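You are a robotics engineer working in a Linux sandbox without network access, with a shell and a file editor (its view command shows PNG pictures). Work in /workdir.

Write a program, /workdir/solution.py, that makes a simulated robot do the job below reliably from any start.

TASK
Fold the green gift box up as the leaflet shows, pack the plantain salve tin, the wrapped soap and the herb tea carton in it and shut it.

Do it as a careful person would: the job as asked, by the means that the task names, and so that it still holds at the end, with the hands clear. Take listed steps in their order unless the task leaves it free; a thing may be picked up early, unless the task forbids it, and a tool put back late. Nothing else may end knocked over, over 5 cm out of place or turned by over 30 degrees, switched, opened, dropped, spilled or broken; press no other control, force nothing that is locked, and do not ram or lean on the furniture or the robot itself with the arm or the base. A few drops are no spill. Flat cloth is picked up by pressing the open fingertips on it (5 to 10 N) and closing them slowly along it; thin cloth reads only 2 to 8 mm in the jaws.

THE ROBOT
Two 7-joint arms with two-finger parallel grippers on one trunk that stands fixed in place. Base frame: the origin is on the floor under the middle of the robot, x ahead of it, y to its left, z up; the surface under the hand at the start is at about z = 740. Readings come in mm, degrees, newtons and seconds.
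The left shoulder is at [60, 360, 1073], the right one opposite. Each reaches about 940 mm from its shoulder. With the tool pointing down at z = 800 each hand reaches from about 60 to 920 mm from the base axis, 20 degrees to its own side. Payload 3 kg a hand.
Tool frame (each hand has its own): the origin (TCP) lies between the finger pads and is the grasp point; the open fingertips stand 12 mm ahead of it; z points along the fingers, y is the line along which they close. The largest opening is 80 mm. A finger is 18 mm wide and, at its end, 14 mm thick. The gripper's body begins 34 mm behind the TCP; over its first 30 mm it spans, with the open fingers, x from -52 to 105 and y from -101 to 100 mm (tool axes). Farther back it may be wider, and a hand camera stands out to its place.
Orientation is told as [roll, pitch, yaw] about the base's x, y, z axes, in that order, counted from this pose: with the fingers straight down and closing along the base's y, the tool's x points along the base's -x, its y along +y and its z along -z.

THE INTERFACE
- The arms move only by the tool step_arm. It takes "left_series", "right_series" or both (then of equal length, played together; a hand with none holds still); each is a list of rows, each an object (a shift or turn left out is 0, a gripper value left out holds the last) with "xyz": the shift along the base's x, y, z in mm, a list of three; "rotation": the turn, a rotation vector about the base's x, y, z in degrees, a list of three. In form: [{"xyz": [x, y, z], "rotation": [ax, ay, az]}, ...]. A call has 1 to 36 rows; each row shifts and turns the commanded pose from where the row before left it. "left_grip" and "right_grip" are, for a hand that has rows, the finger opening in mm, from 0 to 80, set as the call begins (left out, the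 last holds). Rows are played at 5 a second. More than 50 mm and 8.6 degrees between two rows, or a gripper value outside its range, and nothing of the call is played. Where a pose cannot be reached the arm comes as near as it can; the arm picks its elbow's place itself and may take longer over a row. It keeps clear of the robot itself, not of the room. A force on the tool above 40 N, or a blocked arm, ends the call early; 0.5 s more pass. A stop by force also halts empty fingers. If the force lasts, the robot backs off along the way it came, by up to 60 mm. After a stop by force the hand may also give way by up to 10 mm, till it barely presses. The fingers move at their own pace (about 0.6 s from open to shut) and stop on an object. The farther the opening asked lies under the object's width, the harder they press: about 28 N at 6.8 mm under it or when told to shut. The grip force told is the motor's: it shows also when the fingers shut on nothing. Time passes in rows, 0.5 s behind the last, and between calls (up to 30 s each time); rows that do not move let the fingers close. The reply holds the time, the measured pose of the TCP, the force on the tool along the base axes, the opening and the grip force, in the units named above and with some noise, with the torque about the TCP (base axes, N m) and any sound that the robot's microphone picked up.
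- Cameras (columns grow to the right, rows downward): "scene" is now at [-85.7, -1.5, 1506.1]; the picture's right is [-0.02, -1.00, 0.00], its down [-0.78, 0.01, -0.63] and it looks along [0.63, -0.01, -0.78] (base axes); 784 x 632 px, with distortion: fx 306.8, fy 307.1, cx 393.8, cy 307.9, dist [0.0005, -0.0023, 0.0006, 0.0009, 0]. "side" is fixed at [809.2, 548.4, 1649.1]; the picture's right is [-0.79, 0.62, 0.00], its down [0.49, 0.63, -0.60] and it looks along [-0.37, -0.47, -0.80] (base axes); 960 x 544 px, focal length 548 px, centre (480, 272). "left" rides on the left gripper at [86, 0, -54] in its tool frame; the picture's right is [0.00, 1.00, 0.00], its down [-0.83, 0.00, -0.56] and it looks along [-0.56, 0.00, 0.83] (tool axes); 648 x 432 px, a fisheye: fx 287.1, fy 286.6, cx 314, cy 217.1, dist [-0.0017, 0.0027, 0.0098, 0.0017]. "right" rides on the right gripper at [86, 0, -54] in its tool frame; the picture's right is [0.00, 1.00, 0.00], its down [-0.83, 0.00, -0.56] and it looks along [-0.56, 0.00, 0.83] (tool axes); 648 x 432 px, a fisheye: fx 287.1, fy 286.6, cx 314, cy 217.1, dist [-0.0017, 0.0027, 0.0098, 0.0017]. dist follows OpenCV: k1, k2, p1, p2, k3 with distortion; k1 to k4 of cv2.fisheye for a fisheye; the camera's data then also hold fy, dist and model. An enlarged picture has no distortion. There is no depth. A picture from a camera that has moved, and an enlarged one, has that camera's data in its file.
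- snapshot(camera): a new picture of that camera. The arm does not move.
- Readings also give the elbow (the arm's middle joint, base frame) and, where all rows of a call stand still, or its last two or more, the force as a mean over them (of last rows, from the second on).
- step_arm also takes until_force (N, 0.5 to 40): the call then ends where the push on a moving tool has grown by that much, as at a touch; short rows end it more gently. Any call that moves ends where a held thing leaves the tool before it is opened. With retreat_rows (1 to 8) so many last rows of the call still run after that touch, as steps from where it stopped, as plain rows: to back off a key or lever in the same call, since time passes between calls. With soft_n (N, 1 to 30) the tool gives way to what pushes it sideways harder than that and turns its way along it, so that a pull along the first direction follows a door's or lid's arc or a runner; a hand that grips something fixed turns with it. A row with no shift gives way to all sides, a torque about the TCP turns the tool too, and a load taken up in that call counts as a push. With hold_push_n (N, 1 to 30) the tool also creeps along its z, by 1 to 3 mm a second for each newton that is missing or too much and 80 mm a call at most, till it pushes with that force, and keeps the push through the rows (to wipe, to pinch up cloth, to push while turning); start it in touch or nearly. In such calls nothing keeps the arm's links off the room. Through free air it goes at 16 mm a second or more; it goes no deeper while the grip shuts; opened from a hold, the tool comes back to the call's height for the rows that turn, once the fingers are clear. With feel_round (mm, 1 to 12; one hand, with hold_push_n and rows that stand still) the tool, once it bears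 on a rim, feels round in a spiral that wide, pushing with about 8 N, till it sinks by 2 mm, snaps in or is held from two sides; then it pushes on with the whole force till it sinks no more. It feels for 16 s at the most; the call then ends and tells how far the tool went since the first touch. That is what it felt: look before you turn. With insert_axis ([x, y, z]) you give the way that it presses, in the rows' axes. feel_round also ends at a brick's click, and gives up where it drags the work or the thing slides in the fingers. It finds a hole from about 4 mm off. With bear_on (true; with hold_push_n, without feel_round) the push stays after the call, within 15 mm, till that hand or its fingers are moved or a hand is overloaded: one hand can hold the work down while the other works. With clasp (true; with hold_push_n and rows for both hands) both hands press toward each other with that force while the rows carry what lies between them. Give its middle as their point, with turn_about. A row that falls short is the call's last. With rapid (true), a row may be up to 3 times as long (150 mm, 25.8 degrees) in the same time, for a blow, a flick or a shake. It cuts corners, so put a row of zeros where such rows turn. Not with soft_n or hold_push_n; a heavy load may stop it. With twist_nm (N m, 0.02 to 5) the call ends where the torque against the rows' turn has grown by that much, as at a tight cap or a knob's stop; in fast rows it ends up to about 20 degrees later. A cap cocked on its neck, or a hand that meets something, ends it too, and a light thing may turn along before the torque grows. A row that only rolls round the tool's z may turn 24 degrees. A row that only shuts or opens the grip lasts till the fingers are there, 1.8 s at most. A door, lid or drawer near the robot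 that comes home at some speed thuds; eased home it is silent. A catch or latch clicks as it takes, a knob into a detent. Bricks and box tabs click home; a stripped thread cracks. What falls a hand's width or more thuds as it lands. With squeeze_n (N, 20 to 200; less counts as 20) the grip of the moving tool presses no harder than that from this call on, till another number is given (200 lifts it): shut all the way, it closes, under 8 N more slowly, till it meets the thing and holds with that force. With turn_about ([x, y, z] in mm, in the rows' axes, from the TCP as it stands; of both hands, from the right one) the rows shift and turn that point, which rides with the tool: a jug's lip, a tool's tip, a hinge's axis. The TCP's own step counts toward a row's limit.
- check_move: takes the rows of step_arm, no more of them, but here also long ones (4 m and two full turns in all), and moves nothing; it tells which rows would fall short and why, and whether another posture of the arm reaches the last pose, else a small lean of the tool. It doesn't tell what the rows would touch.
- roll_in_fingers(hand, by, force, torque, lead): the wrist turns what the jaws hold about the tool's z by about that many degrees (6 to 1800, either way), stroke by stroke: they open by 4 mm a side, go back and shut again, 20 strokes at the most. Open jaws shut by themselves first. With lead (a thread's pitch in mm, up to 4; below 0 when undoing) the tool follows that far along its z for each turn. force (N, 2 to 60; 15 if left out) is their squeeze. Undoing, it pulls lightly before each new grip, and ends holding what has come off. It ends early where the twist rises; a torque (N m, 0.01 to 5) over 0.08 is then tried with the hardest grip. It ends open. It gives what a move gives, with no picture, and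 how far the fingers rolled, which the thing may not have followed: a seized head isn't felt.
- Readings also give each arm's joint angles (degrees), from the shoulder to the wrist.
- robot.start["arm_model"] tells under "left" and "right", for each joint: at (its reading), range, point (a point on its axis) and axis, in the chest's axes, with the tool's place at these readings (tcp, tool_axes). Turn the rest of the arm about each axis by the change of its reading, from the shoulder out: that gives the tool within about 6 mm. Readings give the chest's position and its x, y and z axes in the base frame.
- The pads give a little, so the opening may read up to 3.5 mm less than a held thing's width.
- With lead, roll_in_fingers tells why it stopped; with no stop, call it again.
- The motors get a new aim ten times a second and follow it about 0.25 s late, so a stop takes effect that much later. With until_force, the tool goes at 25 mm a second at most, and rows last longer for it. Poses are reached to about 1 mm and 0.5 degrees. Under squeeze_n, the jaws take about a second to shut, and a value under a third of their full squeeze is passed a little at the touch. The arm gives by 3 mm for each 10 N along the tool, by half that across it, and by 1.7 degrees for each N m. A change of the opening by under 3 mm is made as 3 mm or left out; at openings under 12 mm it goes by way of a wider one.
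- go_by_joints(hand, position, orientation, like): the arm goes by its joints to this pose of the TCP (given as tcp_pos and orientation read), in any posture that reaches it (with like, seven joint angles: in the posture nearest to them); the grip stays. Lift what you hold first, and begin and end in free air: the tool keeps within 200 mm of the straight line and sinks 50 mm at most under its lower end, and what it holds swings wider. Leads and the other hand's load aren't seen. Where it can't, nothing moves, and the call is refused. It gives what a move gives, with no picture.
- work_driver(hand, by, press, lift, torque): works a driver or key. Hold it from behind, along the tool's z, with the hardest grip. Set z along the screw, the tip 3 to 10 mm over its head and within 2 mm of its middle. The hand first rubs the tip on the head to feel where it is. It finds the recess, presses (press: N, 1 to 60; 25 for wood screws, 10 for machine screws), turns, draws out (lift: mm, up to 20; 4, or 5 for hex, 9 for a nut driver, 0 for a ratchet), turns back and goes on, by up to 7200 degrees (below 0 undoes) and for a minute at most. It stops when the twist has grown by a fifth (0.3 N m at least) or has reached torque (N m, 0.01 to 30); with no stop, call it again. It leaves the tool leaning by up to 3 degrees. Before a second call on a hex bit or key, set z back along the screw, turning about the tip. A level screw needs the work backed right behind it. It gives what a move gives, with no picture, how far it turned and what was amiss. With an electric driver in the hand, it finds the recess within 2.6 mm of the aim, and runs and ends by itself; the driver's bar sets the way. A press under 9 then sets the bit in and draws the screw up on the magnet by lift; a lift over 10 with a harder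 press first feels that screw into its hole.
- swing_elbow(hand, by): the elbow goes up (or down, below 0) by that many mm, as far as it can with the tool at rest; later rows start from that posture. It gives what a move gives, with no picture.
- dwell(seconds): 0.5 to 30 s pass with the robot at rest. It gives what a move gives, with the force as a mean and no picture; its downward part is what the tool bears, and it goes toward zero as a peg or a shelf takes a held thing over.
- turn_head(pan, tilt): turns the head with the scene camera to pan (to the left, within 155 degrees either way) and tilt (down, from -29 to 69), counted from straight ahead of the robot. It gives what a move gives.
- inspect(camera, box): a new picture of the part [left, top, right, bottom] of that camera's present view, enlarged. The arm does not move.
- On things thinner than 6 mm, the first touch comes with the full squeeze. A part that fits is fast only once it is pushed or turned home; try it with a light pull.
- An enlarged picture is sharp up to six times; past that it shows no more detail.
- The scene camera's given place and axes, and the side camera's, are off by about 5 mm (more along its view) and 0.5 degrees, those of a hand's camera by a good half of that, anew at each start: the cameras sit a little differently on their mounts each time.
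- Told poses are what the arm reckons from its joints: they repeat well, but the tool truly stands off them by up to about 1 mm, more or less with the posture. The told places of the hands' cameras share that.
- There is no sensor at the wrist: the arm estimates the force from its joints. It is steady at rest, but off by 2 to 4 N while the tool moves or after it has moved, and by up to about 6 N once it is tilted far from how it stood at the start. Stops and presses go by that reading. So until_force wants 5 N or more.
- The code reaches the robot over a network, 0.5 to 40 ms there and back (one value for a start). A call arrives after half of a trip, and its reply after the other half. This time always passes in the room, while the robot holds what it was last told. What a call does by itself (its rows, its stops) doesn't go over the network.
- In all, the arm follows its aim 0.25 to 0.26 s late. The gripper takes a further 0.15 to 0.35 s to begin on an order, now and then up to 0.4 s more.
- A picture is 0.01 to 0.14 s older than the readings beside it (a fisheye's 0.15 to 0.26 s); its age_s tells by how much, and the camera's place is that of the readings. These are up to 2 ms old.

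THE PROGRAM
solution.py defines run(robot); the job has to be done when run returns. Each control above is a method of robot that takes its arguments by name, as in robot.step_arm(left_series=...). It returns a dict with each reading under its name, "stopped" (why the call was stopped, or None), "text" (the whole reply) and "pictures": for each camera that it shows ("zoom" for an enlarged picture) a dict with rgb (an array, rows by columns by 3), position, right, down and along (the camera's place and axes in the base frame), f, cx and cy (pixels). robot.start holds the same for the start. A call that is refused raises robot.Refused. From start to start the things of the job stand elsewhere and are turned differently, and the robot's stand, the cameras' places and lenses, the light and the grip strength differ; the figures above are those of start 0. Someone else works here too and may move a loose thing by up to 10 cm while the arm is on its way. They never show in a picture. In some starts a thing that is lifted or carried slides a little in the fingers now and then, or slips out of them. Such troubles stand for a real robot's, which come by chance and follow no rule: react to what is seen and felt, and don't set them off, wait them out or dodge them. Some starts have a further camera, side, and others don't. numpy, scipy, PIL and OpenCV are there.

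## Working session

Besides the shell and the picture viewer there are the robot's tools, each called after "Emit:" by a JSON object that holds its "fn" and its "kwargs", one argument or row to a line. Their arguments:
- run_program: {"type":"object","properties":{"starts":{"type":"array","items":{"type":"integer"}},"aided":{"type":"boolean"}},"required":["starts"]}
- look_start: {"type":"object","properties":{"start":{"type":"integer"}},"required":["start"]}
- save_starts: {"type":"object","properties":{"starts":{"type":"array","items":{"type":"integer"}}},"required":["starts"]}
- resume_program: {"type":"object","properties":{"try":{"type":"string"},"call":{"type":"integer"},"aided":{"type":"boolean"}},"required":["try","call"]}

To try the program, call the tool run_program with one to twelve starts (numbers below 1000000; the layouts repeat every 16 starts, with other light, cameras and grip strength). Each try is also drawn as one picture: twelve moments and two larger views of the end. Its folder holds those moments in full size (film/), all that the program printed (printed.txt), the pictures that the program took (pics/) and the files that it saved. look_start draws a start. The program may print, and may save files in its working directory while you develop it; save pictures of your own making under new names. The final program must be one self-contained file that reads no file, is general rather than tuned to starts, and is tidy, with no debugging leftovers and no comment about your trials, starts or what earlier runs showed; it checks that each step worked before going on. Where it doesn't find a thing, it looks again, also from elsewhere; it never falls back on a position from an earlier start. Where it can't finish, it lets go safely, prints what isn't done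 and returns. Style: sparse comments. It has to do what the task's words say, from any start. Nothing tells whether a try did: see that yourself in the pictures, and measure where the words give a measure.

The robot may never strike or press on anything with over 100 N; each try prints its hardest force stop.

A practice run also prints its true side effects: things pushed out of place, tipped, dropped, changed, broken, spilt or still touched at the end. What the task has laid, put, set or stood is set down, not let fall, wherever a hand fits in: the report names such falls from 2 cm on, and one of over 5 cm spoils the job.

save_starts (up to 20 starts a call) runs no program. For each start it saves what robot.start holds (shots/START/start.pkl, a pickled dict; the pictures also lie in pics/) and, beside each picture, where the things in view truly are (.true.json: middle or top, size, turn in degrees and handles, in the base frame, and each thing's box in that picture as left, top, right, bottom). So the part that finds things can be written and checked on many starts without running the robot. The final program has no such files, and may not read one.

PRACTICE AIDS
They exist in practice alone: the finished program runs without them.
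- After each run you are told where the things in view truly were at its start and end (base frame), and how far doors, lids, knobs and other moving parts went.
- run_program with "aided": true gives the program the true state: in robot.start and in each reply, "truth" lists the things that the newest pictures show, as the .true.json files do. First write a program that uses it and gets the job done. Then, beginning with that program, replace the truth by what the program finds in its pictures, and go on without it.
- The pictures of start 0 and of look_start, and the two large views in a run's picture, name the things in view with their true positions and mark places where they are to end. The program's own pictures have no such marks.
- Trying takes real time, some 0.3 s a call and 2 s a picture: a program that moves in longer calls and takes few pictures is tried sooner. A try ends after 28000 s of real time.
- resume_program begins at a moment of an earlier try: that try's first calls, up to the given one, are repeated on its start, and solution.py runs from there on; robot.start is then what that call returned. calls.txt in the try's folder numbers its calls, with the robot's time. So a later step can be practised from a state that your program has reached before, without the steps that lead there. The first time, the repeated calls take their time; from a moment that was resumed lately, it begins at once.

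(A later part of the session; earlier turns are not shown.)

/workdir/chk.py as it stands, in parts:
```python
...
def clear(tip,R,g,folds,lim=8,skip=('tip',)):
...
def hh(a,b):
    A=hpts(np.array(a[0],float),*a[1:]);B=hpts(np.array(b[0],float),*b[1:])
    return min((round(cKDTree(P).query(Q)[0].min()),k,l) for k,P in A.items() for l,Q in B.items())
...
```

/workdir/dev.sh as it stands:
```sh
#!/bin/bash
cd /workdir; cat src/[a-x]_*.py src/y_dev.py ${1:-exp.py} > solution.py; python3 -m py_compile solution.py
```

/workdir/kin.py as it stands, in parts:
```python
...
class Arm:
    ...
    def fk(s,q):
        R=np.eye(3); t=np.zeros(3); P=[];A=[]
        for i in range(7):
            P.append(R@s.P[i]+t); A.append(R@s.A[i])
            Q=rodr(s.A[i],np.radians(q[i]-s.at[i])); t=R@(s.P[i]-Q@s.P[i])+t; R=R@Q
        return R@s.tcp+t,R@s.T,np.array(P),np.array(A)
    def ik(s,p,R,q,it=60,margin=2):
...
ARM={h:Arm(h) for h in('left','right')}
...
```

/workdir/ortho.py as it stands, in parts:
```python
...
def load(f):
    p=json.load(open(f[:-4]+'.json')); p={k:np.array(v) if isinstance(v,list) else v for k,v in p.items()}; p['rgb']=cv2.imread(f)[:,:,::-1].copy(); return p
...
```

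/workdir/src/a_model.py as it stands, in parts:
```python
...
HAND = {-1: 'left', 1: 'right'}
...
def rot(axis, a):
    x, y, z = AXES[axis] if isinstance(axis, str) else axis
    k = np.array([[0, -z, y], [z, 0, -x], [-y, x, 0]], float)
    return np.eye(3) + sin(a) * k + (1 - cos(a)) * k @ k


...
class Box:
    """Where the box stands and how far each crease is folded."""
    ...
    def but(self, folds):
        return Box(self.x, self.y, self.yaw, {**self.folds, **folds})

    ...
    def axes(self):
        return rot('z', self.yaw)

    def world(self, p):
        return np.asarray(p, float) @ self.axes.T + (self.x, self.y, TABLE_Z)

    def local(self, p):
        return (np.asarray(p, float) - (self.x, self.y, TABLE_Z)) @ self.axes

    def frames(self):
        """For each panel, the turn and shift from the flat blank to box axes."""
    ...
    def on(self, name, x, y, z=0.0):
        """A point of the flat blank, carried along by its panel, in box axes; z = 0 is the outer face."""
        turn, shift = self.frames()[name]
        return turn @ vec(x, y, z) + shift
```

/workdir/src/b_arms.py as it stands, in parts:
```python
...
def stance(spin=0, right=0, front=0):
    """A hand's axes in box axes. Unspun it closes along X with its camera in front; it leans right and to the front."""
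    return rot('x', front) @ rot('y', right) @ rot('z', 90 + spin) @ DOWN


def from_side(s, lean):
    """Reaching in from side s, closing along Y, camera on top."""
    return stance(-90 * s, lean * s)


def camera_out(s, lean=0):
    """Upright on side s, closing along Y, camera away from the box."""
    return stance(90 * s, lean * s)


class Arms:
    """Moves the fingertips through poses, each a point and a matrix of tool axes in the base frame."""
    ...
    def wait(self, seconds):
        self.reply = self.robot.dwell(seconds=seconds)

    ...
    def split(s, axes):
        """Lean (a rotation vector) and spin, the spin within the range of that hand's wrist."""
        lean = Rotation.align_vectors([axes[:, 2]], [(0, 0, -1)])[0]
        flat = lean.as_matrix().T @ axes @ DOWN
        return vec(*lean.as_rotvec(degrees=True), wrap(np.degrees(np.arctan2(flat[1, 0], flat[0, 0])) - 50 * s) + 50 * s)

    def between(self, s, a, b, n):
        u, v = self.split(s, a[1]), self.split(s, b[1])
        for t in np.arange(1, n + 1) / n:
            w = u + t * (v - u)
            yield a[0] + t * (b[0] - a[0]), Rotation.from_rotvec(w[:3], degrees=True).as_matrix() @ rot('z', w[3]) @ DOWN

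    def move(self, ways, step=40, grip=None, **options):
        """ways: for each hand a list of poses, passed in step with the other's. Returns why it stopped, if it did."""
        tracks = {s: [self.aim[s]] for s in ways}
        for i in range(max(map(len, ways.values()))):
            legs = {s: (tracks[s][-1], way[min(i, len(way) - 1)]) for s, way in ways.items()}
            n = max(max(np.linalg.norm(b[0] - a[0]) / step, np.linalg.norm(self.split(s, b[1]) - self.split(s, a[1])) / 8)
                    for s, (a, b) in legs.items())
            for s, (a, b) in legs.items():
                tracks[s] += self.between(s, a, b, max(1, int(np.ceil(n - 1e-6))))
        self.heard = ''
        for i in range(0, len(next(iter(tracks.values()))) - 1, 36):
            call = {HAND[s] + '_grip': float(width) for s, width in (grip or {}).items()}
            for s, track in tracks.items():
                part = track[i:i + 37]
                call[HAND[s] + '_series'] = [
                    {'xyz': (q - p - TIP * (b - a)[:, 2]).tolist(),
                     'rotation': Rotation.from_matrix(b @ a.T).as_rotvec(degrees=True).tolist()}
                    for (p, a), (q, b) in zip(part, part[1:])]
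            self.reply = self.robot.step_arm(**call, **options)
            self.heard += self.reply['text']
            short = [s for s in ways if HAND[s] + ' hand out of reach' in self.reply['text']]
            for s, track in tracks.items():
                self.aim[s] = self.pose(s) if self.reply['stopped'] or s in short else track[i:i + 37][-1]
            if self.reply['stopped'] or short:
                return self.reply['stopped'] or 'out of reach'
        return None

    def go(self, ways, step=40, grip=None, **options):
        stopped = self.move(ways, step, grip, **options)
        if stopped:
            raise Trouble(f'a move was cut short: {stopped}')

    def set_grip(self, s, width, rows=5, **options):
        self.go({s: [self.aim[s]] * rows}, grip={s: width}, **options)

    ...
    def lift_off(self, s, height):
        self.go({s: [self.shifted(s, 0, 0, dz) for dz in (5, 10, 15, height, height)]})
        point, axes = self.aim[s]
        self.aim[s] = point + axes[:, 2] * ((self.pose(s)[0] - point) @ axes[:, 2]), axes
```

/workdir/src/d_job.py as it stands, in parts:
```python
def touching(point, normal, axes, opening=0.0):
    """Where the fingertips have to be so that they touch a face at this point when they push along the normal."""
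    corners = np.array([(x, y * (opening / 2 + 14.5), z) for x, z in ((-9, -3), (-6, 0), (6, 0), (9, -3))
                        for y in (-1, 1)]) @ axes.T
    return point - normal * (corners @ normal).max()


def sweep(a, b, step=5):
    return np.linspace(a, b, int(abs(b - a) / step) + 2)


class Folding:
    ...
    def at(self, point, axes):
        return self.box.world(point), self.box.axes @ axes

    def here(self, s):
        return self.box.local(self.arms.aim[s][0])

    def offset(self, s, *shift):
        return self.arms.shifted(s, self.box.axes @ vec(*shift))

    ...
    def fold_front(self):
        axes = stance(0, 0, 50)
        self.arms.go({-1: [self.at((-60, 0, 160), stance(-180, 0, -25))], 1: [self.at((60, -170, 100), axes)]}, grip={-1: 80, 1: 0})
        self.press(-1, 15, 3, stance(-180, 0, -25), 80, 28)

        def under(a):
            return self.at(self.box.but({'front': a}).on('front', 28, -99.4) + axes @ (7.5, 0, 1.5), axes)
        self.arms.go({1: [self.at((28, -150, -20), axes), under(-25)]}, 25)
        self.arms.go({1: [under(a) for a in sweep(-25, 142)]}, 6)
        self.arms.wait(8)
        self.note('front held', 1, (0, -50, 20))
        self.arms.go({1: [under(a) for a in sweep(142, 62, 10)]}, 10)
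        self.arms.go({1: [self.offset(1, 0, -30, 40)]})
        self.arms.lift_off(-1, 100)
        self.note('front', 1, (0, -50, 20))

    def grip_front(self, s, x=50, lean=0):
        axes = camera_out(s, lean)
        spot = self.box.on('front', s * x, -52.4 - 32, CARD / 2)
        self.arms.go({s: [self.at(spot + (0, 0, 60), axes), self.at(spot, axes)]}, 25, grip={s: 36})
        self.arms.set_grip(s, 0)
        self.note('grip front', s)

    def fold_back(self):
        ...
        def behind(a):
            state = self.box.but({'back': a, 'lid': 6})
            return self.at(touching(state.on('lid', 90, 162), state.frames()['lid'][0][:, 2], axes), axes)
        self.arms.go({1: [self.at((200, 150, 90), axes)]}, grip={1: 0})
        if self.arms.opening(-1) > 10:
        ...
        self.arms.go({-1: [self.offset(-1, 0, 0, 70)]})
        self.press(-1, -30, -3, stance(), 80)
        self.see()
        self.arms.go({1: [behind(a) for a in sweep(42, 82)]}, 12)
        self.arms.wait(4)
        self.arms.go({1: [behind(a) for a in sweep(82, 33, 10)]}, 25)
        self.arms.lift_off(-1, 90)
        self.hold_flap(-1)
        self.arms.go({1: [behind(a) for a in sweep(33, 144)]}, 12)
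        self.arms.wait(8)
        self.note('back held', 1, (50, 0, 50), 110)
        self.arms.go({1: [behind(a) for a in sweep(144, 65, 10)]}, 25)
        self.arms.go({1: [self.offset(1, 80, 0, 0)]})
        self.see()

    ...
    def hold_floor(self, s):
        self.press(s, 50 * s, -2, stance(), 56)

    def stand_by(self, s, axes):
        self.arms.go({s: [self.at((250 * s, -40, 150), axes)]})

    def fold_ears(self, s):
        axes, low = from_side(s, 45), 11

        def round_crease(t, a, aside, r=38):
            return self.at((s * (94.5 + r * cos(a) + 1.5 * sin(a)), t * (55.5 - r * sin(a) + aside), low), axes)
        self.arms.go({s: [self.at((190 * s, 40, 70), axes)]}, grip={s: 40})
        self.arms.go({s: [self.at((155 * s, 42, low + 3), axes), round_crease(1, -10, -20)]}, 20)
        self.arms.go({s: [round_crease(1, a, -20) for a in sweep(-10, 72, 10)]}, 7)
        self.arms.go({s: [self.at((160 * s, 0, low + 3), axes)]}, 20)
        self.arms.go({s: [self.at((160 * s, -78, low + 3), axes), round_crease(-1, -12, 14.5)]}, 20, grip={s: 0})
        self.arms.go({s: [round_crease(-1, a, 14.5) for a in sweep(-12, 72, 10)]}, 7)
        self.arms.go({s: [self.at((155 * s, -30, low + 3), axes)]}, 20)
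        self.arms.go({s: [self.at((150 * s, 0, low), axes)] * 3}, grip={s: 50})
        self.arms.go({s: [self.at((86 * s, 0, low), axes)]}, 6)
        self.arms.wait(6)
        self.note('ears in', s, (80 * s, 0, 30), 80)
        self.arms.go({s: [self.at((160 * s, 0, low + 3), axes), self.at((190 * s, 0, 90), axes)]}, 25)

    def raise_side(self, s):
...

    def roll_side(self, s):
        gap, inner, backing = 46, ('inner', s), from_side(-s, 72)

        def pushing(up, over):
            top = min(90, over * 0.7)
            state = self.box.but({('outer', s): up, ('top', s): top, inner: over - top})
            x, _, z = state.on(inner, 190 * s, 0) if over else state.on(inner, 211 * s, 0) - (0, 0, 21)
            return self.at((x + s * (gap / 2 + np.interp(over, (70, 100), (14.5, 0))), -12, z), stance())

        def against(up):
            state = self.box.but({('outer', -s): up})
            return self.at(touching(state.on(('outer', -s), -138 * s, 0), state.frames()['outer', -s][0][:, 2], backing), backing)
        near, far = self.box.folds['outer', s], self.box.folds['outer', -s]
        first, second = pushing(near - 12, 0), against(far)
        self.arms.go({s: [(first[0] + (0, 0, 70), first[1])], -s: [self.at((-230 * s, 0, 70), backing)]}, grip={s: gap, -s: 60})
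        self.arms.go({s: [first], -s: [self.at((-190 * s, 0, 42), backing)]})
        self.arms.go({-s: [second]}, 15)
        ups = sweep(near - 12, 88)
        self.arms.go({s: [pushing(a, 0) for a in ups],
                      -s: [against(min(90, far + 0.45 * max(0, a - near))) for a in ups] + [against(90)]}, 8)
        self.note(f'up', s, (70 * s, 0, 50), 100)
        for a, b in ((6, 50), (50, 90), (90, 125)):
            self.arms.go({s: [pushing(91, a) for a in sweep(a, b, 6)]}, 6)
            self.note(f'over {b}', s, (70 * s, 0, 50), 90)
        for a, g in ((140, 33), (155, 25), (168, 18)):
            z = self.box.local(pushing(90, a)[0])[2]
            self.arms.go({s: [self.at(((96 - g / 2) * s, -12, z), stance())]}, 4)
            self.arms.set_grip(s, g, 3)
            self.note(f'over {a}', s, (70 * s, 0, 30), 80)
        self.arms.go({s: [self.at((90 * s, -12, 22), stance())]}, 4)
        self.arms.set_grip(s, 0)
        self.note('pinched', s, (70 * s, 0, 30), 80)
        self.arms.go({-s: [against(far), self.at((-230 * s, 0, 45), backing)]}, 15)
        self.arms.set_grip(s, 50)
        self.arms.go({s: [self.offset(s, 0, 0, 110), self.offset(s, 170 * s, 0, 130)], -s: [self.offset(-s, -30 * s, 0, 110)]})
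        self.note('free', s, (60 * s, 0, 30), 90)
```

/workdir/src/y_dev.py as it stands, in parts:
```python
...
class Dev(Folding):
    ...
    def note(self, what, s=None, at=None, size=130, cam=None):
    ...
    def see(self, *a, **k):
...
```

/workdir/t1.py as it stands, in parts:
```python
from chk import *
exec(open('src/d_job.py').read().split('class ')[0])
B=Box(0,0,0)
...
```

```bash
cd /workdir && python3 - <<'E'
s=open('src/d_job.py').read()
s=s.replace("sweep(-25, 142)","sweep(-25, 154)").replace("sweep(142, 62, 10)","sweep(154, 70, 10)")
s=s.replace('''            return self.at(touching(state.on('lid', 90, 162), state.frames()['lid'][0][:, 2], axes), axes)
''','''            leaning = rot('z', 14) @ from_side(1, np.interp(a, (125, 155), (84, 66)))
            point = state.on('lid', 90, np.interp(a, (125, 155), (162, 134)))
            return self.at(touching(point, state.frames()['lid'][0][:, 2], leaning), leaning)
''')
s=s.replace("sweep(33, 144)]}, 12)","sweep(33, 145)]}, 12)\n        self.note('back 145', 1, (30, -20, 30), 110)\n        self.arms.go({1: [behind(a) for a in sweep(145, 163)]}, 6)").replace("sweep(144, 65, 10)","sweep(163, 72, 10)")
s=s.replace("self.note('back held', 1, (50, 0, 50), 110)","self.note('back held', 1, (30, -20, 30), 110); self.see()")
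s=s.replace("from_side(s, 45), 11","from_side(s, 47), 11")
s=s.replace('''[self.at((150 * s, 0, low), axes)] * 3}, grip={s: 50})
        self.arms.go({s: [self.at((86 * s, 0, low), axes)]}, 6)''','''[self.at((150 * s, 0, low + 3), axes)] * 3}, grip={s: 52})
        self.arms.go({s: [self.at((95 * s, 0, low + 3), axes), self.at((76 * s, 0, low), axes)]}, 6)''')
s=s.replace("self.arms.wait(6)\n        self.note('ears in'","self.arms.wait(8)\n        self.note('ears in'")
i=s.index('    def roll_side')
s=s[:i]+'''    def roll_side(self, s):
        gap, line, inner = 50, -24, ('inner', s)

        def pushing(up, over):
            top = min(90, over * 0.75)
            state = self.box.but({('outer', s): up, ('top', s): top, inner: over - top})
            x, _, z = state.on(inner, 190 * s, 0) if over else state.on(inner, 211 * s, 0) - (0, 0, np.interp(up, (45, 88), (12, 21)))
            return self.at((x + s * (gap / 2 + np.interp(over, (70, 100), (14.5, 0))), line, z), stance())
        rest = self.box.folds['outer', s]
        first = pushing(rest - 10, 0)
        self.arms.go({s: [(first[0] + (0, 0, 70), first[1]), first]}, grip={s: gap})
        self.grip_front(-s, 64, 18)
        held = self.here(-s)
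        self.arms.go({-s: [self.at((held[0], -52.4, held[2] - 5), camera_out(-s, 18))]}, 3)
        self.note('holding', -s, (70 * s, 0, 50), 100)
        self.arms.go({s: [pushing(a, 0) for a in sweep(rest - 10, 88)]}, 8)
        self.note(f'up', s, (70 * s, 0, 50), 100)
        for a, b in ((6, 50), (50, 90), (90, 125)):
            self.arms.go({s: [pushing(91, a) for a in sweep(a, b, 6)]}, 6)
            self.note(f'over {b}', s, (70 * s, 0, 50), 90)
        for a, g in ((140, 35), (155, 26), (168, 18)):
            z = self.box.local(pushing(90, a)[0])[2]
            self.arms.move({s: [self.at(((96 - g / 2) * s, line, z), stance())]}, 4)
            self.arms.move({s: [self.arms.aim[s]] * 3}, grip={s: g})
            self.note(f'over {a}', s, (70 * s, 0, 30), 80)
        self.arms.set_grip(-s, 30)
        self.arms.move({s: [self.at((90 * s, line, 22), stance())]}, 4)
        self.arms.move({s: [self.arms.aim[s]] * 5}, grip={s: 0})
        self.note('pinched', s, (70 * s, 0, 30), 80)
        self.arms.set_grip(s, 50)
        self.arms.go({t: [self.offset(t, 0, 0, 110), self.offset(t, 170 * t, 0, 130)] for t in HAND})
        self.note('free', s, (60 * s, 0, 30), 90)
'''
open('src/d_job.py','w').write(s)
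E
cat > exp.py <<'E'
def run(robot):
    j=Dev(robot,Box(573,-11,-89)); A=j.arms; j.cam='scene'
    j.fold_front()
    j.stand_by(-1,camera_out(-1)); j.see()
    j.fold_back()
    A.lift_off(-1,120); j.stand_by(-1,stance()); j.stand_by(1,from_side(1,47)); j.see()
    for s in (1,-1):
        j.hold_floor(-s); j.fold_ears(s); A.lift_off(-s,90)
        j.stand_by(s,stance() if s==1 else camera_out(-1)); j.stand_by(-s,from_side(-1,47) if s==1 else stance()); j.see()
    j.raise_side(1); j.stand_by(-1,stance()); j.stand_by(1,camera_out(1))
    j.see()
    j.raise_side(-1); j.stand_by(-1,stance()); j.stand_by(1,camera_out(1))
    j.see()
    j.roll_side(-1)
    j.see()
E
./dev.sh; python3 - <<'E'
import sys; sys.path.insert(0,'/workdir')
from chk import *
exec(open('/workdir/src/b_arms.py').read())
L=((-64,-52.4,30),camera_out(-1,18),3)
print(clear(*L,{'front':90,'back':90,('outer',-1):48}),'|',clear(*L[:2],36,{'front':90,'back':90,('outer',-1):90,('top',-1):90,('inner',-1):90,('front ear',-1):90}))
for p in ((76,-24,65),(76,-24,40),(88,-24,20)):
    R=(p,stance(),50); print(p,hh(R,L),clear(*R,{'front':90,'back':90}))
print(clear((76,0,11),from_side(1,47),52,{'front':90,'back':90,('front ear',1):150,('back ear',1):150}), hh(((76,0,11),from_side(1,47),52),((-50,-2,3),stance(),56)))
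E
```

```text
body/lid:2 body/wing-1:2 cam/inner-1:0 stalk/inner-1:2 mid-1/front:0 mid-1/front ear-1:8 root-1/front:3 root-1/front ear-1:7 mid1/front:0 mid1/front ear-1:8 root1/front:3 root1/front ear-1:7 | body/lid:2 body/wing-1:2 mid1/front ear-1:7 mid1/top-1:4 mid1/inner-1:2 root1/front ear-1:7 root1/outer-1:8 root1/top-1:2 root1/inner-1:3
(76, -24, 65) (10, 'body', 'black') 
(76, -24, 40) (6, 'body', 'black') 
(88, -24, 20) (18, 'body', 'black') 
body/front:7 body/back:7 body/front ear1:7 body/back ear1:7 body/wing1:6 hub/wing1:6 black/outer1:5 black/top1:5 tip-1/table:4 mid-1/front:5 mid-1/front ear1:3 root-1/front:6 root-1/front ear1:5 tip1/table:4 mid1/back:5 mid1/back ear1:3 root1/back:6 root1/back ear1:5 (7, 'cam', 'body')
```

```bash
cd /workdir && python3 - <<'E'
s=open('src/d_job.py').read()
s=s.replace("50, -24, ('inner'","50, -9, ('inner'").replace("(-s, 64, 18)","(-s, 60, 12)").replace("camera_out(-s, 18)","camera_out(-s, 12)")
open('src/d_job.py','w').write(s)
s=open('exp.py').read()
s=s[:s.index("    j.raise_side(1)")]+'''    j.raise_side(1); j.stand_by(-1,camera_out(-1)); j.stand_by(1,stance())
    j.see()
    j.roll_side(1)
    j.see()
'''
open('exp.py','w').write(s)
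E
./dev.sh
```

```text
(no output)
```

Emit:
{"fn": "resume_program", "kwargs": {
  "try": "017_start15",
  "call": 11,
  "aided": true
}}

```text
start 15: the program crashed; ended at 48 s after 19 calls; force stops 0; side effects: none; picture: runs/028_start15/film.png
truly, at the start (base frame, mm): green gift box middle [611.0, -10.0, 741.0], turned -89.0 degrees; plantain salve tin middle [721.0, 208.0, 749.0], turned -94.0 degrees; green gift box inside top [615.0, -10.0, 743.0], turned -89.0 degrees; wrapped soap middle [591.0, 286.0, 749.0], turned 25.0 degrees; herb tea carton middle [736.0, -393.0, 749.0], turned -177.0 degrees; green gift box right front ear middle [534.0, -125.0, 741.0], turned to -0.0 degrees (shut 90.0, open 0.0); green gift box right wall top middle [614.0, -164.0, 741.0], turned to 0.0 degrees (shut 90.0, open 0.0); green gift box right outer wall middle [613.0, -132.0, 741.0], turned to -0.0 degrees (shut 90.0, open 0.0); green gift box right inner wall middle [615.0, -195.0, 741.0], turned to 0.0 degrees (shut 90.0, open 0.0); green gift box front wall middle [530.0, -12.0, 741.0], turned to -0.0 degrees (shut 90.0, open 0.0); green gift box left inner wall middle [607.0, 175.0, 741.0], turned to 0.0 degrees (shut 90.0, open 0.0); green gift box left front ear middle [529.0, 101.0, 741.0], turned to -0.0 degrees (shut 90.0, open 0.0); green gift box right back ear middle [693.0, -122.0, 741.0], turned to 0.0 degrees (shut 90.0, open 0.0); green gift box left wall top middle [608.0, 143.0, 741.0], turned to 0.0 degrees (shut 90.0, open 0.0); green gift box left outer wall middle [608.0, 112.0, 741.0], turned to -0.0 degrees (shut 90.0, open 0.0); green gift box back wall middle [692.0, -9.0, 741.0], turned to -0.0 degrees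 (shut 90.0, open 0.0)
truly, at the end (base frame, mm): green gift box middle [569.0, -12.0, 742.0], turned -89.0 degrees; plantain salve tin middle [721.0, 208.0, 749.0], turned -94.0 degrees; green gift box inside top [573.0, -11.0, 743.0], turned -89.0 degrees; wrapped soap middle [591.0, 286.0, 749.0], turned 25.0 degrees; herb tea carton middle [736.0, -393.0, 749.0], turned -177.0 degrees; green gift box front wall middle [517.0, -12.0, 770.0], turned to 92.4 degrees (shut 90.0, open 0.0); green gift box right front ear middle [506.0, -122.0, 769.0], turned to -32.1 degrees (shut 90.0, open 0.0); green gift box left front ear middle [503.0, 97.0, 769.0], turned to -34.4 degrees (shut 90.0, open 0.0); green gift box right outer wall middle [570.0, -134.0, 742.0], turned to 0.0 degrees (shut 90.0, open 0.0); green gift box left inner wall middle [567.0, 174.0, 742.0], turned to 0.0 degrees (shut 90.0, open 0.0); green gift box right wall top middle [570.0, -165.0, 742.0], turned to 0.1 degrees (shut 90.0, open 0.0); green gift box left wall top middle [567.0, 142.0, 742.0], turned to 0.1 degrees (shut 90.0, open 0.0); green gift box left outer wall middle [567.0, 110.0, 742.0], turned to 0.0 degrees (shut 90.0, open 0.0); green gift box back wall middle [650.0, -11.0, 741.0], turned to -0.0 degrees (shut 90.0, open 0.0); green gift box right inner wall middle [571.0, -197.0, 742.0], turned to -0.0 degrees (shut 90.0, open 0.0); green gift box right back ear middle [649.0, -124.0, 742.0], turned to 0.0 degrees (shut 90.0, open 0.0)
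truly, parts that move: green gift box right front ear turns from 90 (shut) to 0 (open) degrees: -0 at the start, -58.7 to -0 on the way, -32.1 at the end; green gift box right wall top turns from 90 (shut) to 0 (open) degrees: 0 at the start, 0 to 0.1 on the way, 0.1 at the end; green gift box right outer wall turns from 90 (shut) to 0 (open) degrees: -0 at the start, -0 to -0 on the way, 0 at the end; green gift box right inner wall turns from 90 (shut) to 0 (open) degrees: 0 at the start, 0 to 0 on the way, -0 at the end; green gift box front wall turns from 90 (shut) to 0 (open) degrees: -0 at the start, -0 to 156 on the way, 92.4 at the end; green gift box left inner wall turns from 90 (shut) to 0 (open) degrees: 0 at the start, 0 to 0 on the way, 0 at the end; green gift box left front ear turns from 90 (shut) to 0 (open) degrees: -0 at the start, -62.6 to -0 on the way, -34.4 at the end; green gift box right back ear turns from 90 (shut) to 0 (open) degrees: 0 at the start, 0 to 0 on the way, 0 at the end
[19] press: l p[14.7  3.5  6.6] e[-0.3  0.5  2. ] F[-7.2 -2.  31.9] g79.5
[39] front held: r p[ 27.7 -18.8  22.2] e[-0.3 -4.4  5.5] F[  3.2 -11.6  10.6] g0.0 front=156 feR=-59 feL=-63 box[0. 0. 1.] yaw0.0 tilt0
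[45] front: r p[  27.  -102.9   78.8] e[-1.   0.6  0.3] F[ 1.1  2.5 -2.9] g0.0 front=92 feR=-32 feL=-34 box[ 0.9 -4.   2. ] yaw0.0 tilt0
  see Box(568.6,-11.7,-89.4) front=92 feL=-34 feR=-32 res 0.7
Traceback (most recent call last):
  File "solution.py", line 465, in run
    j.fold_back()
    ~~~~~~~~~~~^^
  File "solution.py", line 278, in fold_back
    self.arms.go({1: [self.at((200, 150, 90), axes)]}, grip={1: 0})
    ~~~~~~~~~~~~^^^^^^^^^^^^^^^^^^^^^^^^^^^^^^^^^^^^^^^^^^^^^^^^^^^
  File "solution.py", line 197, in go
    stopped = self.move(ways, step, grip, **options)
  File "solution.py", line 187, in move
    self.reply = self.robot.step_arm(**call, **options)
                 ~~~~~~~~~~~~~~~~~~~^^^^^^^^^^^^^^^^^^^
Refused: row 1 steps farther than a row can; nothing moved
```

```bash
cd /workdir && python3 - <<'E'
s=open('src/b_arms.py').read()
s=s.replace("self.split(s, a[1])) / 8)","self.split(s, a[1])) / 6.5)")
open('src/b_arms.py','w').write(s)
s=open('src/d_job.py').read()
s=s.replace("sweep(-25, 154)","sweep(-25, 147)").replace("sweep(154, 70, 10)","sweep(147, 70, 10)").replace("163","159")
s=s.replace('''grip={s: 40})
        self.arms.go({s: [self.at((155 * s, 42, low + 3), axes), round_crease(1, -10, -20)]}, 20)
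        self.arms.go({s: [round_crease(1, a, -20) for a in sweep(-10, 72, 10)]}, 7)''','''grip={s: 60})
        a0, a1 = self.box.folds['back ear', s] - 12, self.box.folds['front ear', s] - 14
        self.arms.go({s: [round_crease(1, a0, -30, 62), round_crease(1, a0, -30)]}, 20)
        self.arms.go({s: [round_crease(1, a, -30) for a in sweep(a0, 25, 10)]}, 7)
        self.arms.go({s: [round_crease(1, a, -20) for a in sweep(25, 72, 10)]}, 7, grip={s: 40})''')
s=s.replace("self.at((160 * s, -78, low + 3), axes), round_crease(-1, -12, 14.5)]","self.at((160 * s, -60, low + 3), axes), round_crease(-1, a1, 14.5, 64), round_crease(-1, a1, 14.5)]").replace("sweep(-12, 72, 10)","sweep(a1, 72, 10)")
open('src/d_job.py','w').write(s)
E
./dev.sh
```

```text
(no output)
```

Emit:
{"fn": "resume_program", "kwargs": {
  "try": "017_start15",
  "call": 11,
  "aided": true
}}

```text
start 15: the program crashed; ended at 49 s after 18 calls; force stops 0; side effects: none; picture: runs/029_start15/film.png
truly, at the start (base frame, mm): green gift box middle [611.0, -10.0, 741.0], turned -89.0 degrees; plantain salve tin middle [721.0, 208.0, 749.0], turned -94.0 degrees; green gift box inside top [615.0, -10.0, 743.0], turned -89.0 degrees; wrapped soap middle [591.0, 286.0, 749.0], turned 25.0 degrees; herb tea carton middle [736.0, -393.0, 749.0], turned -177.0 degrees; green gift box right front ear middle [534.0, -125.0, 741.0], turned to -0.0 degrees (shut 90.0, open 0.0); green gift box right wall top middle [614.0, -164.0, 741.0], turned to 0.0 degrees (shut 90.0, open 0.0); green gift box right outer wall middle [613.0, -132.0, 741.0], turned to -0.0 degrees (shut 90.0, open 0.0); green gift box right inner wall middle [615.0, -195.0, 741.0], turned to 0.0 degrees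 (shut 90.0, open 0.0); green gift box front wall middle [530.0, -12.0, 741.0], turned to -0.0 degrees (shut 90.0, open 0.0); green gift box left inner wall middle [607.0, 175.0, 741.0], turned to 0.0 degrees (shut 90.0, open 0.0); green gift box left front ear middle [529.0, 101.0, 741.0], turned to -0.0 degrees (shut 90.0, open 0.0); green gift box right back ear middle [693.0, -122.0, 741.0], turned to 0.0 degrees (shut 90.0, open 0.0); green gift box left wall top middle [608.0, 143.0, 741.0], turned to 0.0 degrees (shut 90.0, open 0.0); green gift box left outer wall middle [608.0, 112.0, 741.0], turned to -0.0 degrees (shut 90.0, open 0.0); green gift box back wall middle [692.0, -9.0, 741.0], turned to -0.0 degrees (shut 90.0, open 0.0)
truly, at the end (base frame, mm): green gift box middle [569.0, -11.0, 742.0], turned -89.0 degrees; plantain salve tin middle [721.0, 208.0, 749.0], turned -94.0 degrees; green gift box inside top [573.0, -11.0, 743.0], turned -89.0 degrees; wrapped soap middle [591.0, 286.0, 749.0], turned 25.0 degrees; herb tea carton middle [736.0, -393.0, 749.0], turned -177.0 degrees; green gift box front wall middle [515.0, -12.0, 770.0], turned to 87.5 degrees (shut 90.0, open 0.0); green gift box right front ear middle [510.0, -124.0, 768.0], turned to -15.9 degrees (shut 90.0, open 0.0); green gift box right outer wall middle [570.0, -133.0, 742.0], turned to 0.0 degrees (shut 90.0, open 0.0); green gift box right wall top middle [570.0, -165.0, 742.0], turned to 0.1 degrees (shut 90.0, open 0.0); green gift box left front ear middle [507.0, 100.0, 768.0], turned to -15.9 degrees (shut 90.0, open 0.0); green gift box left inner wall middle [567.0, 174.0, 742.0], turned to 0.0 degrees (shut 90.0, open 0.0); green gift box right inner wall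 middle [571.0, -196.0, 742.0], turned to -0.0 degrees (shut 90.0, open 0.0); green gift box back wall middle [650.0, -10.0, 741.0], turned to -0.0 degrees (shut 90.0, open 0.0); green gift box right back ear middle [649.0, -123.0, 742.0], turned to 0.0 degrees (shut 90.0, open 0.0); green gift box left wall top middle [567.0, 143.0, 742.0], turned to 0.1 degrees (shut 90.0, open 0.0); green gift box left outer wall middle [567.0, 111.0, 742.0], turned to 0.0 degrees (shut 90.0, open 0.0)
truly, parts that move: green gift box right front ear turns from 90 (shut) to 0 (open) degrees: -0 at the start, -34.6 to -0 on the way, -15.9 at the end; green gift box right wall top turns from 90 (shut) to 0 (open) degrees: 0 at the start, 0 to 0.1 on the way, 0.1 at the end; green gift box right outer wall turns from 90 (shut) to 0 (open) degrees: -0 at the start, -0 to -0 on the way, 0 at the end; green gift box right inner wall turns from 90 (shut) to 0 (open) degrees: 0 at the start, 0 to 0 on the way, -0 at the end; green gift box front wall turns from 90 (shut) to 0 (open) degrees: -0 at the start, -0 to 148.5 on the way, 87.5 at the end; green gift box left inner wall turns from 90 (shut) to 0 (open) degrees: 0 at the start, 0 to 0 on the way, 0 at the end; green gift box left front ear turns from 90 (shut) to 0 (open) degrees: -0 at the start, -34.6 to -0 on the way, -15.9 at the end; green gift box right back ear turns from 90 (shut) to 0 (open) degrees: 0 at the start, 0 to 0 on the way, 0 at the end
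[20] press: l p[15.7  3.5  6.7] e[0.7 0.5 2.1] F[-4.6  1.2 30.3] g79.5
[39] front held: r p[ 27.8 -20.7  26.6] e[-0.2 -3.3  4.9] F[  3.6 -10.2   7.9] g0.0 front=148 feR=-35 feL=-35 box[0. 0. 1.] yaw0.0 tilt0
[44] front: r p[  28.3 -103.1   78. ] e[ 0.3  0.4 -0.5] F[ 0.6  3.3 -3.4] g0.0 front=88 feR=-16 feL=-16 box[-0.1 -4.   2. ] yaw0.0 tilt0
  see Box(568.6,-11.1,-89.4) front=88 feL=-16 feR=-16 res 0.6
Traceback (most recent call last):
  File "solution.py", line 467, in run
    j.fold_back()
    ~~~~~~~~~~~^^
  File "solution.py", line 278, in fold_back
    self.arms.go({1: [self.at((200, 150, 90), axes)]}, grip={1: 0})
    ~~~~~~~~~~~~^^^^^^^^^^^^^^^^^^^^^^^^^^^^^^^^^^^^^^^^^^^^^^^^^^^
  File "solution.py", line 199, in go
    raise Trouble(f'a move was cut short: {stopped}')
<run_path>.Trouble: a move was cut short: out of reach
```

```bash
cd /workdir && ls runs/029*; tail -3 runs/029*/calls.txt | cut -c1-400; cat kin.py; grep -n "ARM" lib.py | head
```

```text
calls.txt
film
film.png
pics
printed.txt
solution.py
27 47.7 s snapshot
28 47.8 s inspect
29 49.0 s step_arm
import numpy as np, pickle
from scipy.spatial.transform import Rotation as Ro
from lib import *
AM=pickle.load(open('/workdir/shots/0/start.pkl','rb'))['arm_model']
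CH=np.array([0,0,1073.])
def rodr(a,t):
    K=np.array([[0,-a[2],a[1]],[a[2],0,-a[0]],[-a[1],a[0],0]]); return np.eye(3)+np.sin(t)*K+(1-np.cos(t))*K@K
class Arm:
    def __init__(s,h):
        m=AM[h]; s.at=np.array(m['at']); s.lim=np.array(m['range']); s.P=np.array(m['point'])+CH
        s.A=np.array(m['axis']); s.A/=np.linalg.norm(s.A,axis=1)[:,None]; s.tcp=np.array(m['tcp'])+CH; s.T=np.array(m['tool_axes']).T
    def fk(s,q):
        R=np.eye(3); t=np.zeros(3); P=[];A=[]
        for i in range(7):
            P.append(R@s.P[i]+t); A.append(R@s.A[i])
            Q=rodr(s.A[i],np.radians(q[i]-s.at[i])); t=R@(s.P[i]-Q@s.P[i])+t; R=R@Q
        return R@s.tcp+t,R@s.T,np.array(P),np.array(A)
    def ik(s,p,R,q,it=60,margin=2):
        q=np.array(q,float)
        for k in range(it):
            x,X,P,A=s.fk(q); e=np.r_[(p-x)/300,Ro.from_matrix(R@X.T).as_rotvec()]
            if np.linalg.norm(e)<1e-4: break
            J=np.r_[np.cross(A,x-P).T/300,A.T]
            u=(q-s.lim.mean(1))/(np.ptp(s.lim,axis=1)/2); W=np.diag(1/(1+8*u**8))
            Ji=W@J.T@np.linalg.inv(J@W@J.T+1e-3*np.eye(6))
            dq=Ji@e+(np.eye(7)-Ji@J)@(-.05*u**7)*(k<3)
            dq*=min(1,.3/np.abs(dq).max()); q=np.clip(q+np.degrees(dq),s.lim[:,0]+margin,s.lim[:,1]-margin)
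        return q,np.linalg.norm(e)*300
    def track(s,way,q=None):
        q=s.at if q is None else q; p,R=s.fk(q)[:2]; worst=0
        for p1,R1 in way:
            rv=Ro.from_matrix(R1@R.T).as_rotvec(); n=int(max(np.linalg.norm(p1-p)/40,np.linalg.norm(rv)/.14))+1
            for i in range(1,n+1):
                q,e=s.ik(p+(p1-p)*i/n,Ro.from_rotvec(rv*i/n).as_matrix()@R,q); worst=max(worst,e)
            p,R=p1,R1
        return q,worst
ARM={h:Arm(h) for h in('left','right')}
if __name__=='__main__':
    F=Frame(611,-10,-89)
    print(ARM['left'].track([F.tip([-120,0,3],rot('y',-30)@rot('z',90)@RB)]),[9.3, 39.5, 12.6, 115.2, 54.5, 25.2, 59.5])
    print(ARM['right'].track([F.tip([50,-125,0],RB)]),[27.6, 31.7, 6.0, 130.5, -9.9, 18.1, 40.9])
    print(ARM['left'].track([F.tip([-100,30,200],rot('z',90)@RB),F.tip([10,40,100],rot('x',-15)@rot('z',180)@RB)]))
    print(ARM['left'].fk([9.3, 39.5, 12.6, 115.2, 54.5, 25.2, 59.5]))
    for h in ARM:
        for yaw in (-180,-135,-90,0,90,135,180):
            print(h,yaw,ARM[h].track([(np.array([480,0,800.]),rot('z',yaw/2)@R0),(np.array([480,0,760.]),rot('z',yaw)@R0)]))
```

```bash
cd /workdir && cat > dry.py <<'E'
"""dry run of solution.py on offline IK"""
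import sys,pickle,runpy,traceback,numpy as np
from scipy.spatial.transform import Rotation as Ro
from kin import ARM
D=np.diag([-1.,1,-1])
class Fake:
    Refused=RuntimeError
    def __init__(s,n=15,ik=True):
        s.start=pickle.load(open(f'/workdir/shots/{n}/start.pkl','rb')); s.r=dict(s.start); s.ik=ik; s.seen=set(); s.t=0
        s.q={h:np.array(s.r[h+'_joint angles']) for h in ARM}
        s.P={h:[np.array(s.r[h+'_tcp_pos']),Ro.from_euler('xyz',s.r[h+'_orientation'],degrees=True).as_matrix()@D] for h in ARM}
    def out(s):
        for h,(p,R) in s.P.items():
            s.r[h+'_tcp_pos']=p; s.r[h+'_orientation']=Ro.from_matrix(R@D).as_euler('xyz',degrees=True); s.r[h+'_joint angles']=s.q[h]
        s.r.update(text='',stopped=None,time_s=s.t); return dict(s.r)
    def step_arm(s,**k):
        for h in ARM:
            if h+'_grip' in k: s.r[h+'_grip_width']=max(3,k[h+'_grip'])
            for row in k.get(h+'_series',[]):
                assert np.linalg.norm(row['xyz'])<=50 and np.linalg.norm(row['rotation'])<=8.6,row
                s.P[h]=[s.P[h][0]+row['xyz'],Ro.from_rotvec(row['rotation'],degrees=True).as_matrix()@s.P[h][1]]
                if s.ik:
                    q0=s.q[h]; s.q[h],e=ARM[h].ik(*s.P[h],q0,it=25)
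                    w=tuple(f'{f.name}:{f.lineno}' for f in traceback.extract_stack() if 'solution' in f.filename and f.name not in('move','go'))
                    if (e>1 or abs(s.q[h]-q0).max()>35) and (h,w) not in s.seen: s.seen.add((h,w)); print('IK',h,w[-3:],round(e),'jump',round(abs(s.q[h]-q0).max()),s.P[h][0].round(),s.q[h].round())
        s.t+=.5+.2*max(len(k.get(h+'_series',[])) for h in ARM); return s.out()
    def dwell(s,seconds): s.t+=seconds; return s.out()
if __name__=='__main__':
    m=runpy.run_path('solution.py'); Dv=m['Dev']
    Dv.note=lambda j,w,s=None,*a,**k: print(w,{h:q.round() for h,q in j.robot.q.items()}) if '-v' in sys.argv else None
    Dv.see=lambda *a,**k:None
    f=Fake(); m['run'](f); print('time',f.t)
E
time python3 dry.py; python3 -c "
from kin import *; print(ARM['right'].lim.tolist())"
```

```text
IK right ('run:465', 'fold_front:249') 11 jump 6 [ 427. -103.  900.] [ -2.  -1.  34. 151. -92.  16. 117.]
IK right ('run:472', 'raise_side:341') 0 jump 43 [ 497. -232.  861.] [ -5.  10.  11. 146. -97.   4. 101.]
time 259.0
[[-164.0, 164.0], [-99.0, 99.0], [-164.0, 164.0], [6.0, 174.0], [-164.0, 164.0], [-33.0, 179.0], [-209.0, 119.0]]
real	0m1.365s
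user	0m1.461s
sys	0m0.071s
```

View /workdir/runs/029_start15/film.png

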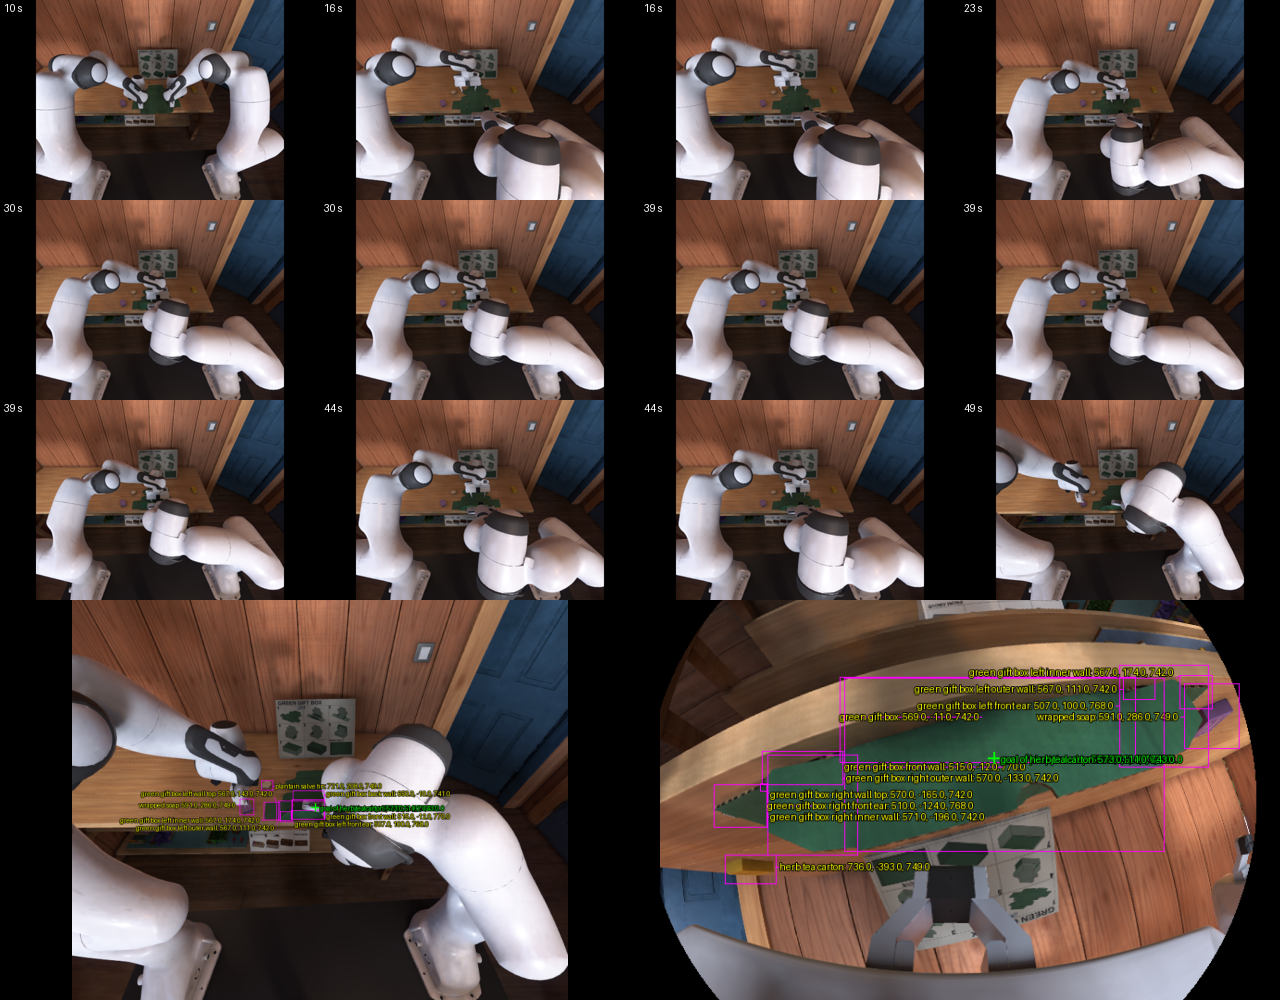

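```bash
cd /workdir && cat > t1.py <<'E'
from kin import ARM
import numpy as np
for f in('a_model','b_arms'): exec(open(f'/workdir/src/{f}.py').read())
np.set_printoptions(precision=0,suppress=True,linewidth=200)
class R: start={h+k:v for h in('left','right') for k,v in(('_orientation',[0,0,0]),('_tcp_pos',[0,0,0]))}
A=Arms(R)
def track(s,box,way):
    a=ARM[HAND[s]]; q=a.at.copy(); p,T=a.fk(q)[:2]; cur=(p+12*T[:,2],T); worst=jump=0
    for P,X in way:
        nxt=(box.world(P),box.axes@X)
        n=int(max(np.linalg.norm(nxt[0]-cur[0])/40,np.linalg.norm(A.split(s,nxt[1])-A.split(s,cur[1]))/6.5))+1
        for p,T in A.between(s,cur,nxt,n):
            q0=q; q,e=a.ik(p-12*T[:,2],T,q,it=25); worst=max(worst,e); jump=max(jump,abs(q-q0).max())
        cur=nxt
    return f'e{worst:.0f} j{jump:.0f} m{np.minimum(q-a.lim[:,0],a.lim[:,1]-q).min():.0f} {q}'
if __name__=='__main__':
  for name,s,way in [
    ('front camdown50',1,[((250,-40,150),stance()),((28,-150,-20),stance(0,0,50))]),
    ('front camdown35',1,[((250,-40,150),stance()),((28,-150,-20),stance(0,0,35))]),
    ('front camup55',1,[((250,-40,150),stance(180)),((28,-150,-20),stance(180,0,55))]),
    ('front camup55 yaw25',1,[((250,-40,150),stance(180)),((28,-150,-20),rot('z',25)@stance(180,0,55))]),
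    ('raise camup55',1,[((250,-40,150),stance(180)),((190,-80,14),stance(180,0,55)),((105,-31,82),stance(180,0,55))]),
    ('lid',1,[((250,-40,150),stance()),((90,150,62),rot('z',14)@from_side(1,84))]),
    ('ears',1,[((250,-40,150),stance()),((76,0,11),from_side(1,47))]),
    ('holder',-1,[((-250,-40,150),stance()),((15,3,3),stance(-180,0,-25))]),
    ('tipped',-1,[((-250,-40,150),stance()),((-30,-70,150),rot('x',36)@camera_out(-1))]),
    ('roll',1,[((250,-40,150),stance()),((80,-9,30),stance())]),
    ]:
    print(name)
    for x in (400,490,580): print('   ',x,track(s,Box(x,0,-90),way))
E
python3 t1.py
```

```text
front camdown50
    400 e68 j43 m20 [-29. -67. 136. 154.  28.  -4.  92.]
    490 e23 j66 m2 [ -30.   97.   59.  151. -162.  111.  117.]
    580 e0 j39 m11 [118.  74. -52. 144.   3. -22.  93.]
front camdown35
    400 e42 j41 m16 [-47. -51. 134. 158.   4. -12.  95.]
    490 e1 j74 m2 [ -35.   97.   65.  150. -146.  100.  117.]
    580 e0 j25 m13 [102.  56. -49. 143. -18. -20.  90.]
front camup55
    400 e54 j58 m20 [-26. -69. 126. 154. -24.  -0. -43.]
    490 e0 j53 m30 [  29.   39.   32.  144. -119.   71.  -13.]
    580 e0 j42 m39 [  48.   36.    5.  135. -122.   52.  -12.]
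front camup55 yaw25
    400 e107 j45 m2 [158.  85. -46. 161.   5. -31. -69.]
    490 e155 j30 m2 [141.  93. -51. 156.   0. -31. -71.]
    580 e170 j28 m2 [121.  92. -54. 148.   1. -31. -85.]
raise camup55
    400 e61 j54 m14 [   2.   12.   48.  160. -120.   56.  -18.]
    490 e0 j57 m24 [   0.   18.   39.  150. -129.   51.  -24.]
    580 e0 j51 m31 [  15.   23.   17.  136. -133.   41.  -25.]
lid
    400 e0 j9 m52 [  9.  47.  -3. 110.  82.  89.  22.]
    490 e0 j9 m41 [-3. 58. 11. 91. 72. 84. 34.]
    580 e0 j8 m25 [-7. 74. 19. 62. 62. 84. 48.]
ears
    400 e0 j11 m31 [ 26.  25.   4. 143. 109.  41.  14.]
    490 e0 j9 m44 [  7.  33.  18. 130.  92.  34.  24.]
    580 e0 j8 m57 [ -2.  42.  23. 117.  73.  31.  38.]
holder
    400 e0 j6 m55 [  17.   39.   25.  119.    0.   45. -140.]
    490 e0 j6 m49 [   7.   50.   32.  102.  -13.   56. -137.]
    580 e0 j7 m36 [   6.   63.   35.   78.  -20.   69. -138.]
tipped
    400 e9 j8 m17 [-17. -15.  72. 157. -67.  17.  30.]
    490 e0 j10 m28 [ 15.   4.  28. 146. -85.  26.  31.]
    580 e0 j9 m40 [ 32.  13.   3. 134. -84.  21.  23.]
roll
    400 e0 j9 m26 [ 25.  19.  12. 148. -17.  14.  52.]
    490 e0 j9 m39 [ 24.  26.   8. 135. -10.  20.  41.]
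    580 e0 j8 m55 [ 23.  34.   6. 119.  -7.  28.  33.]
```

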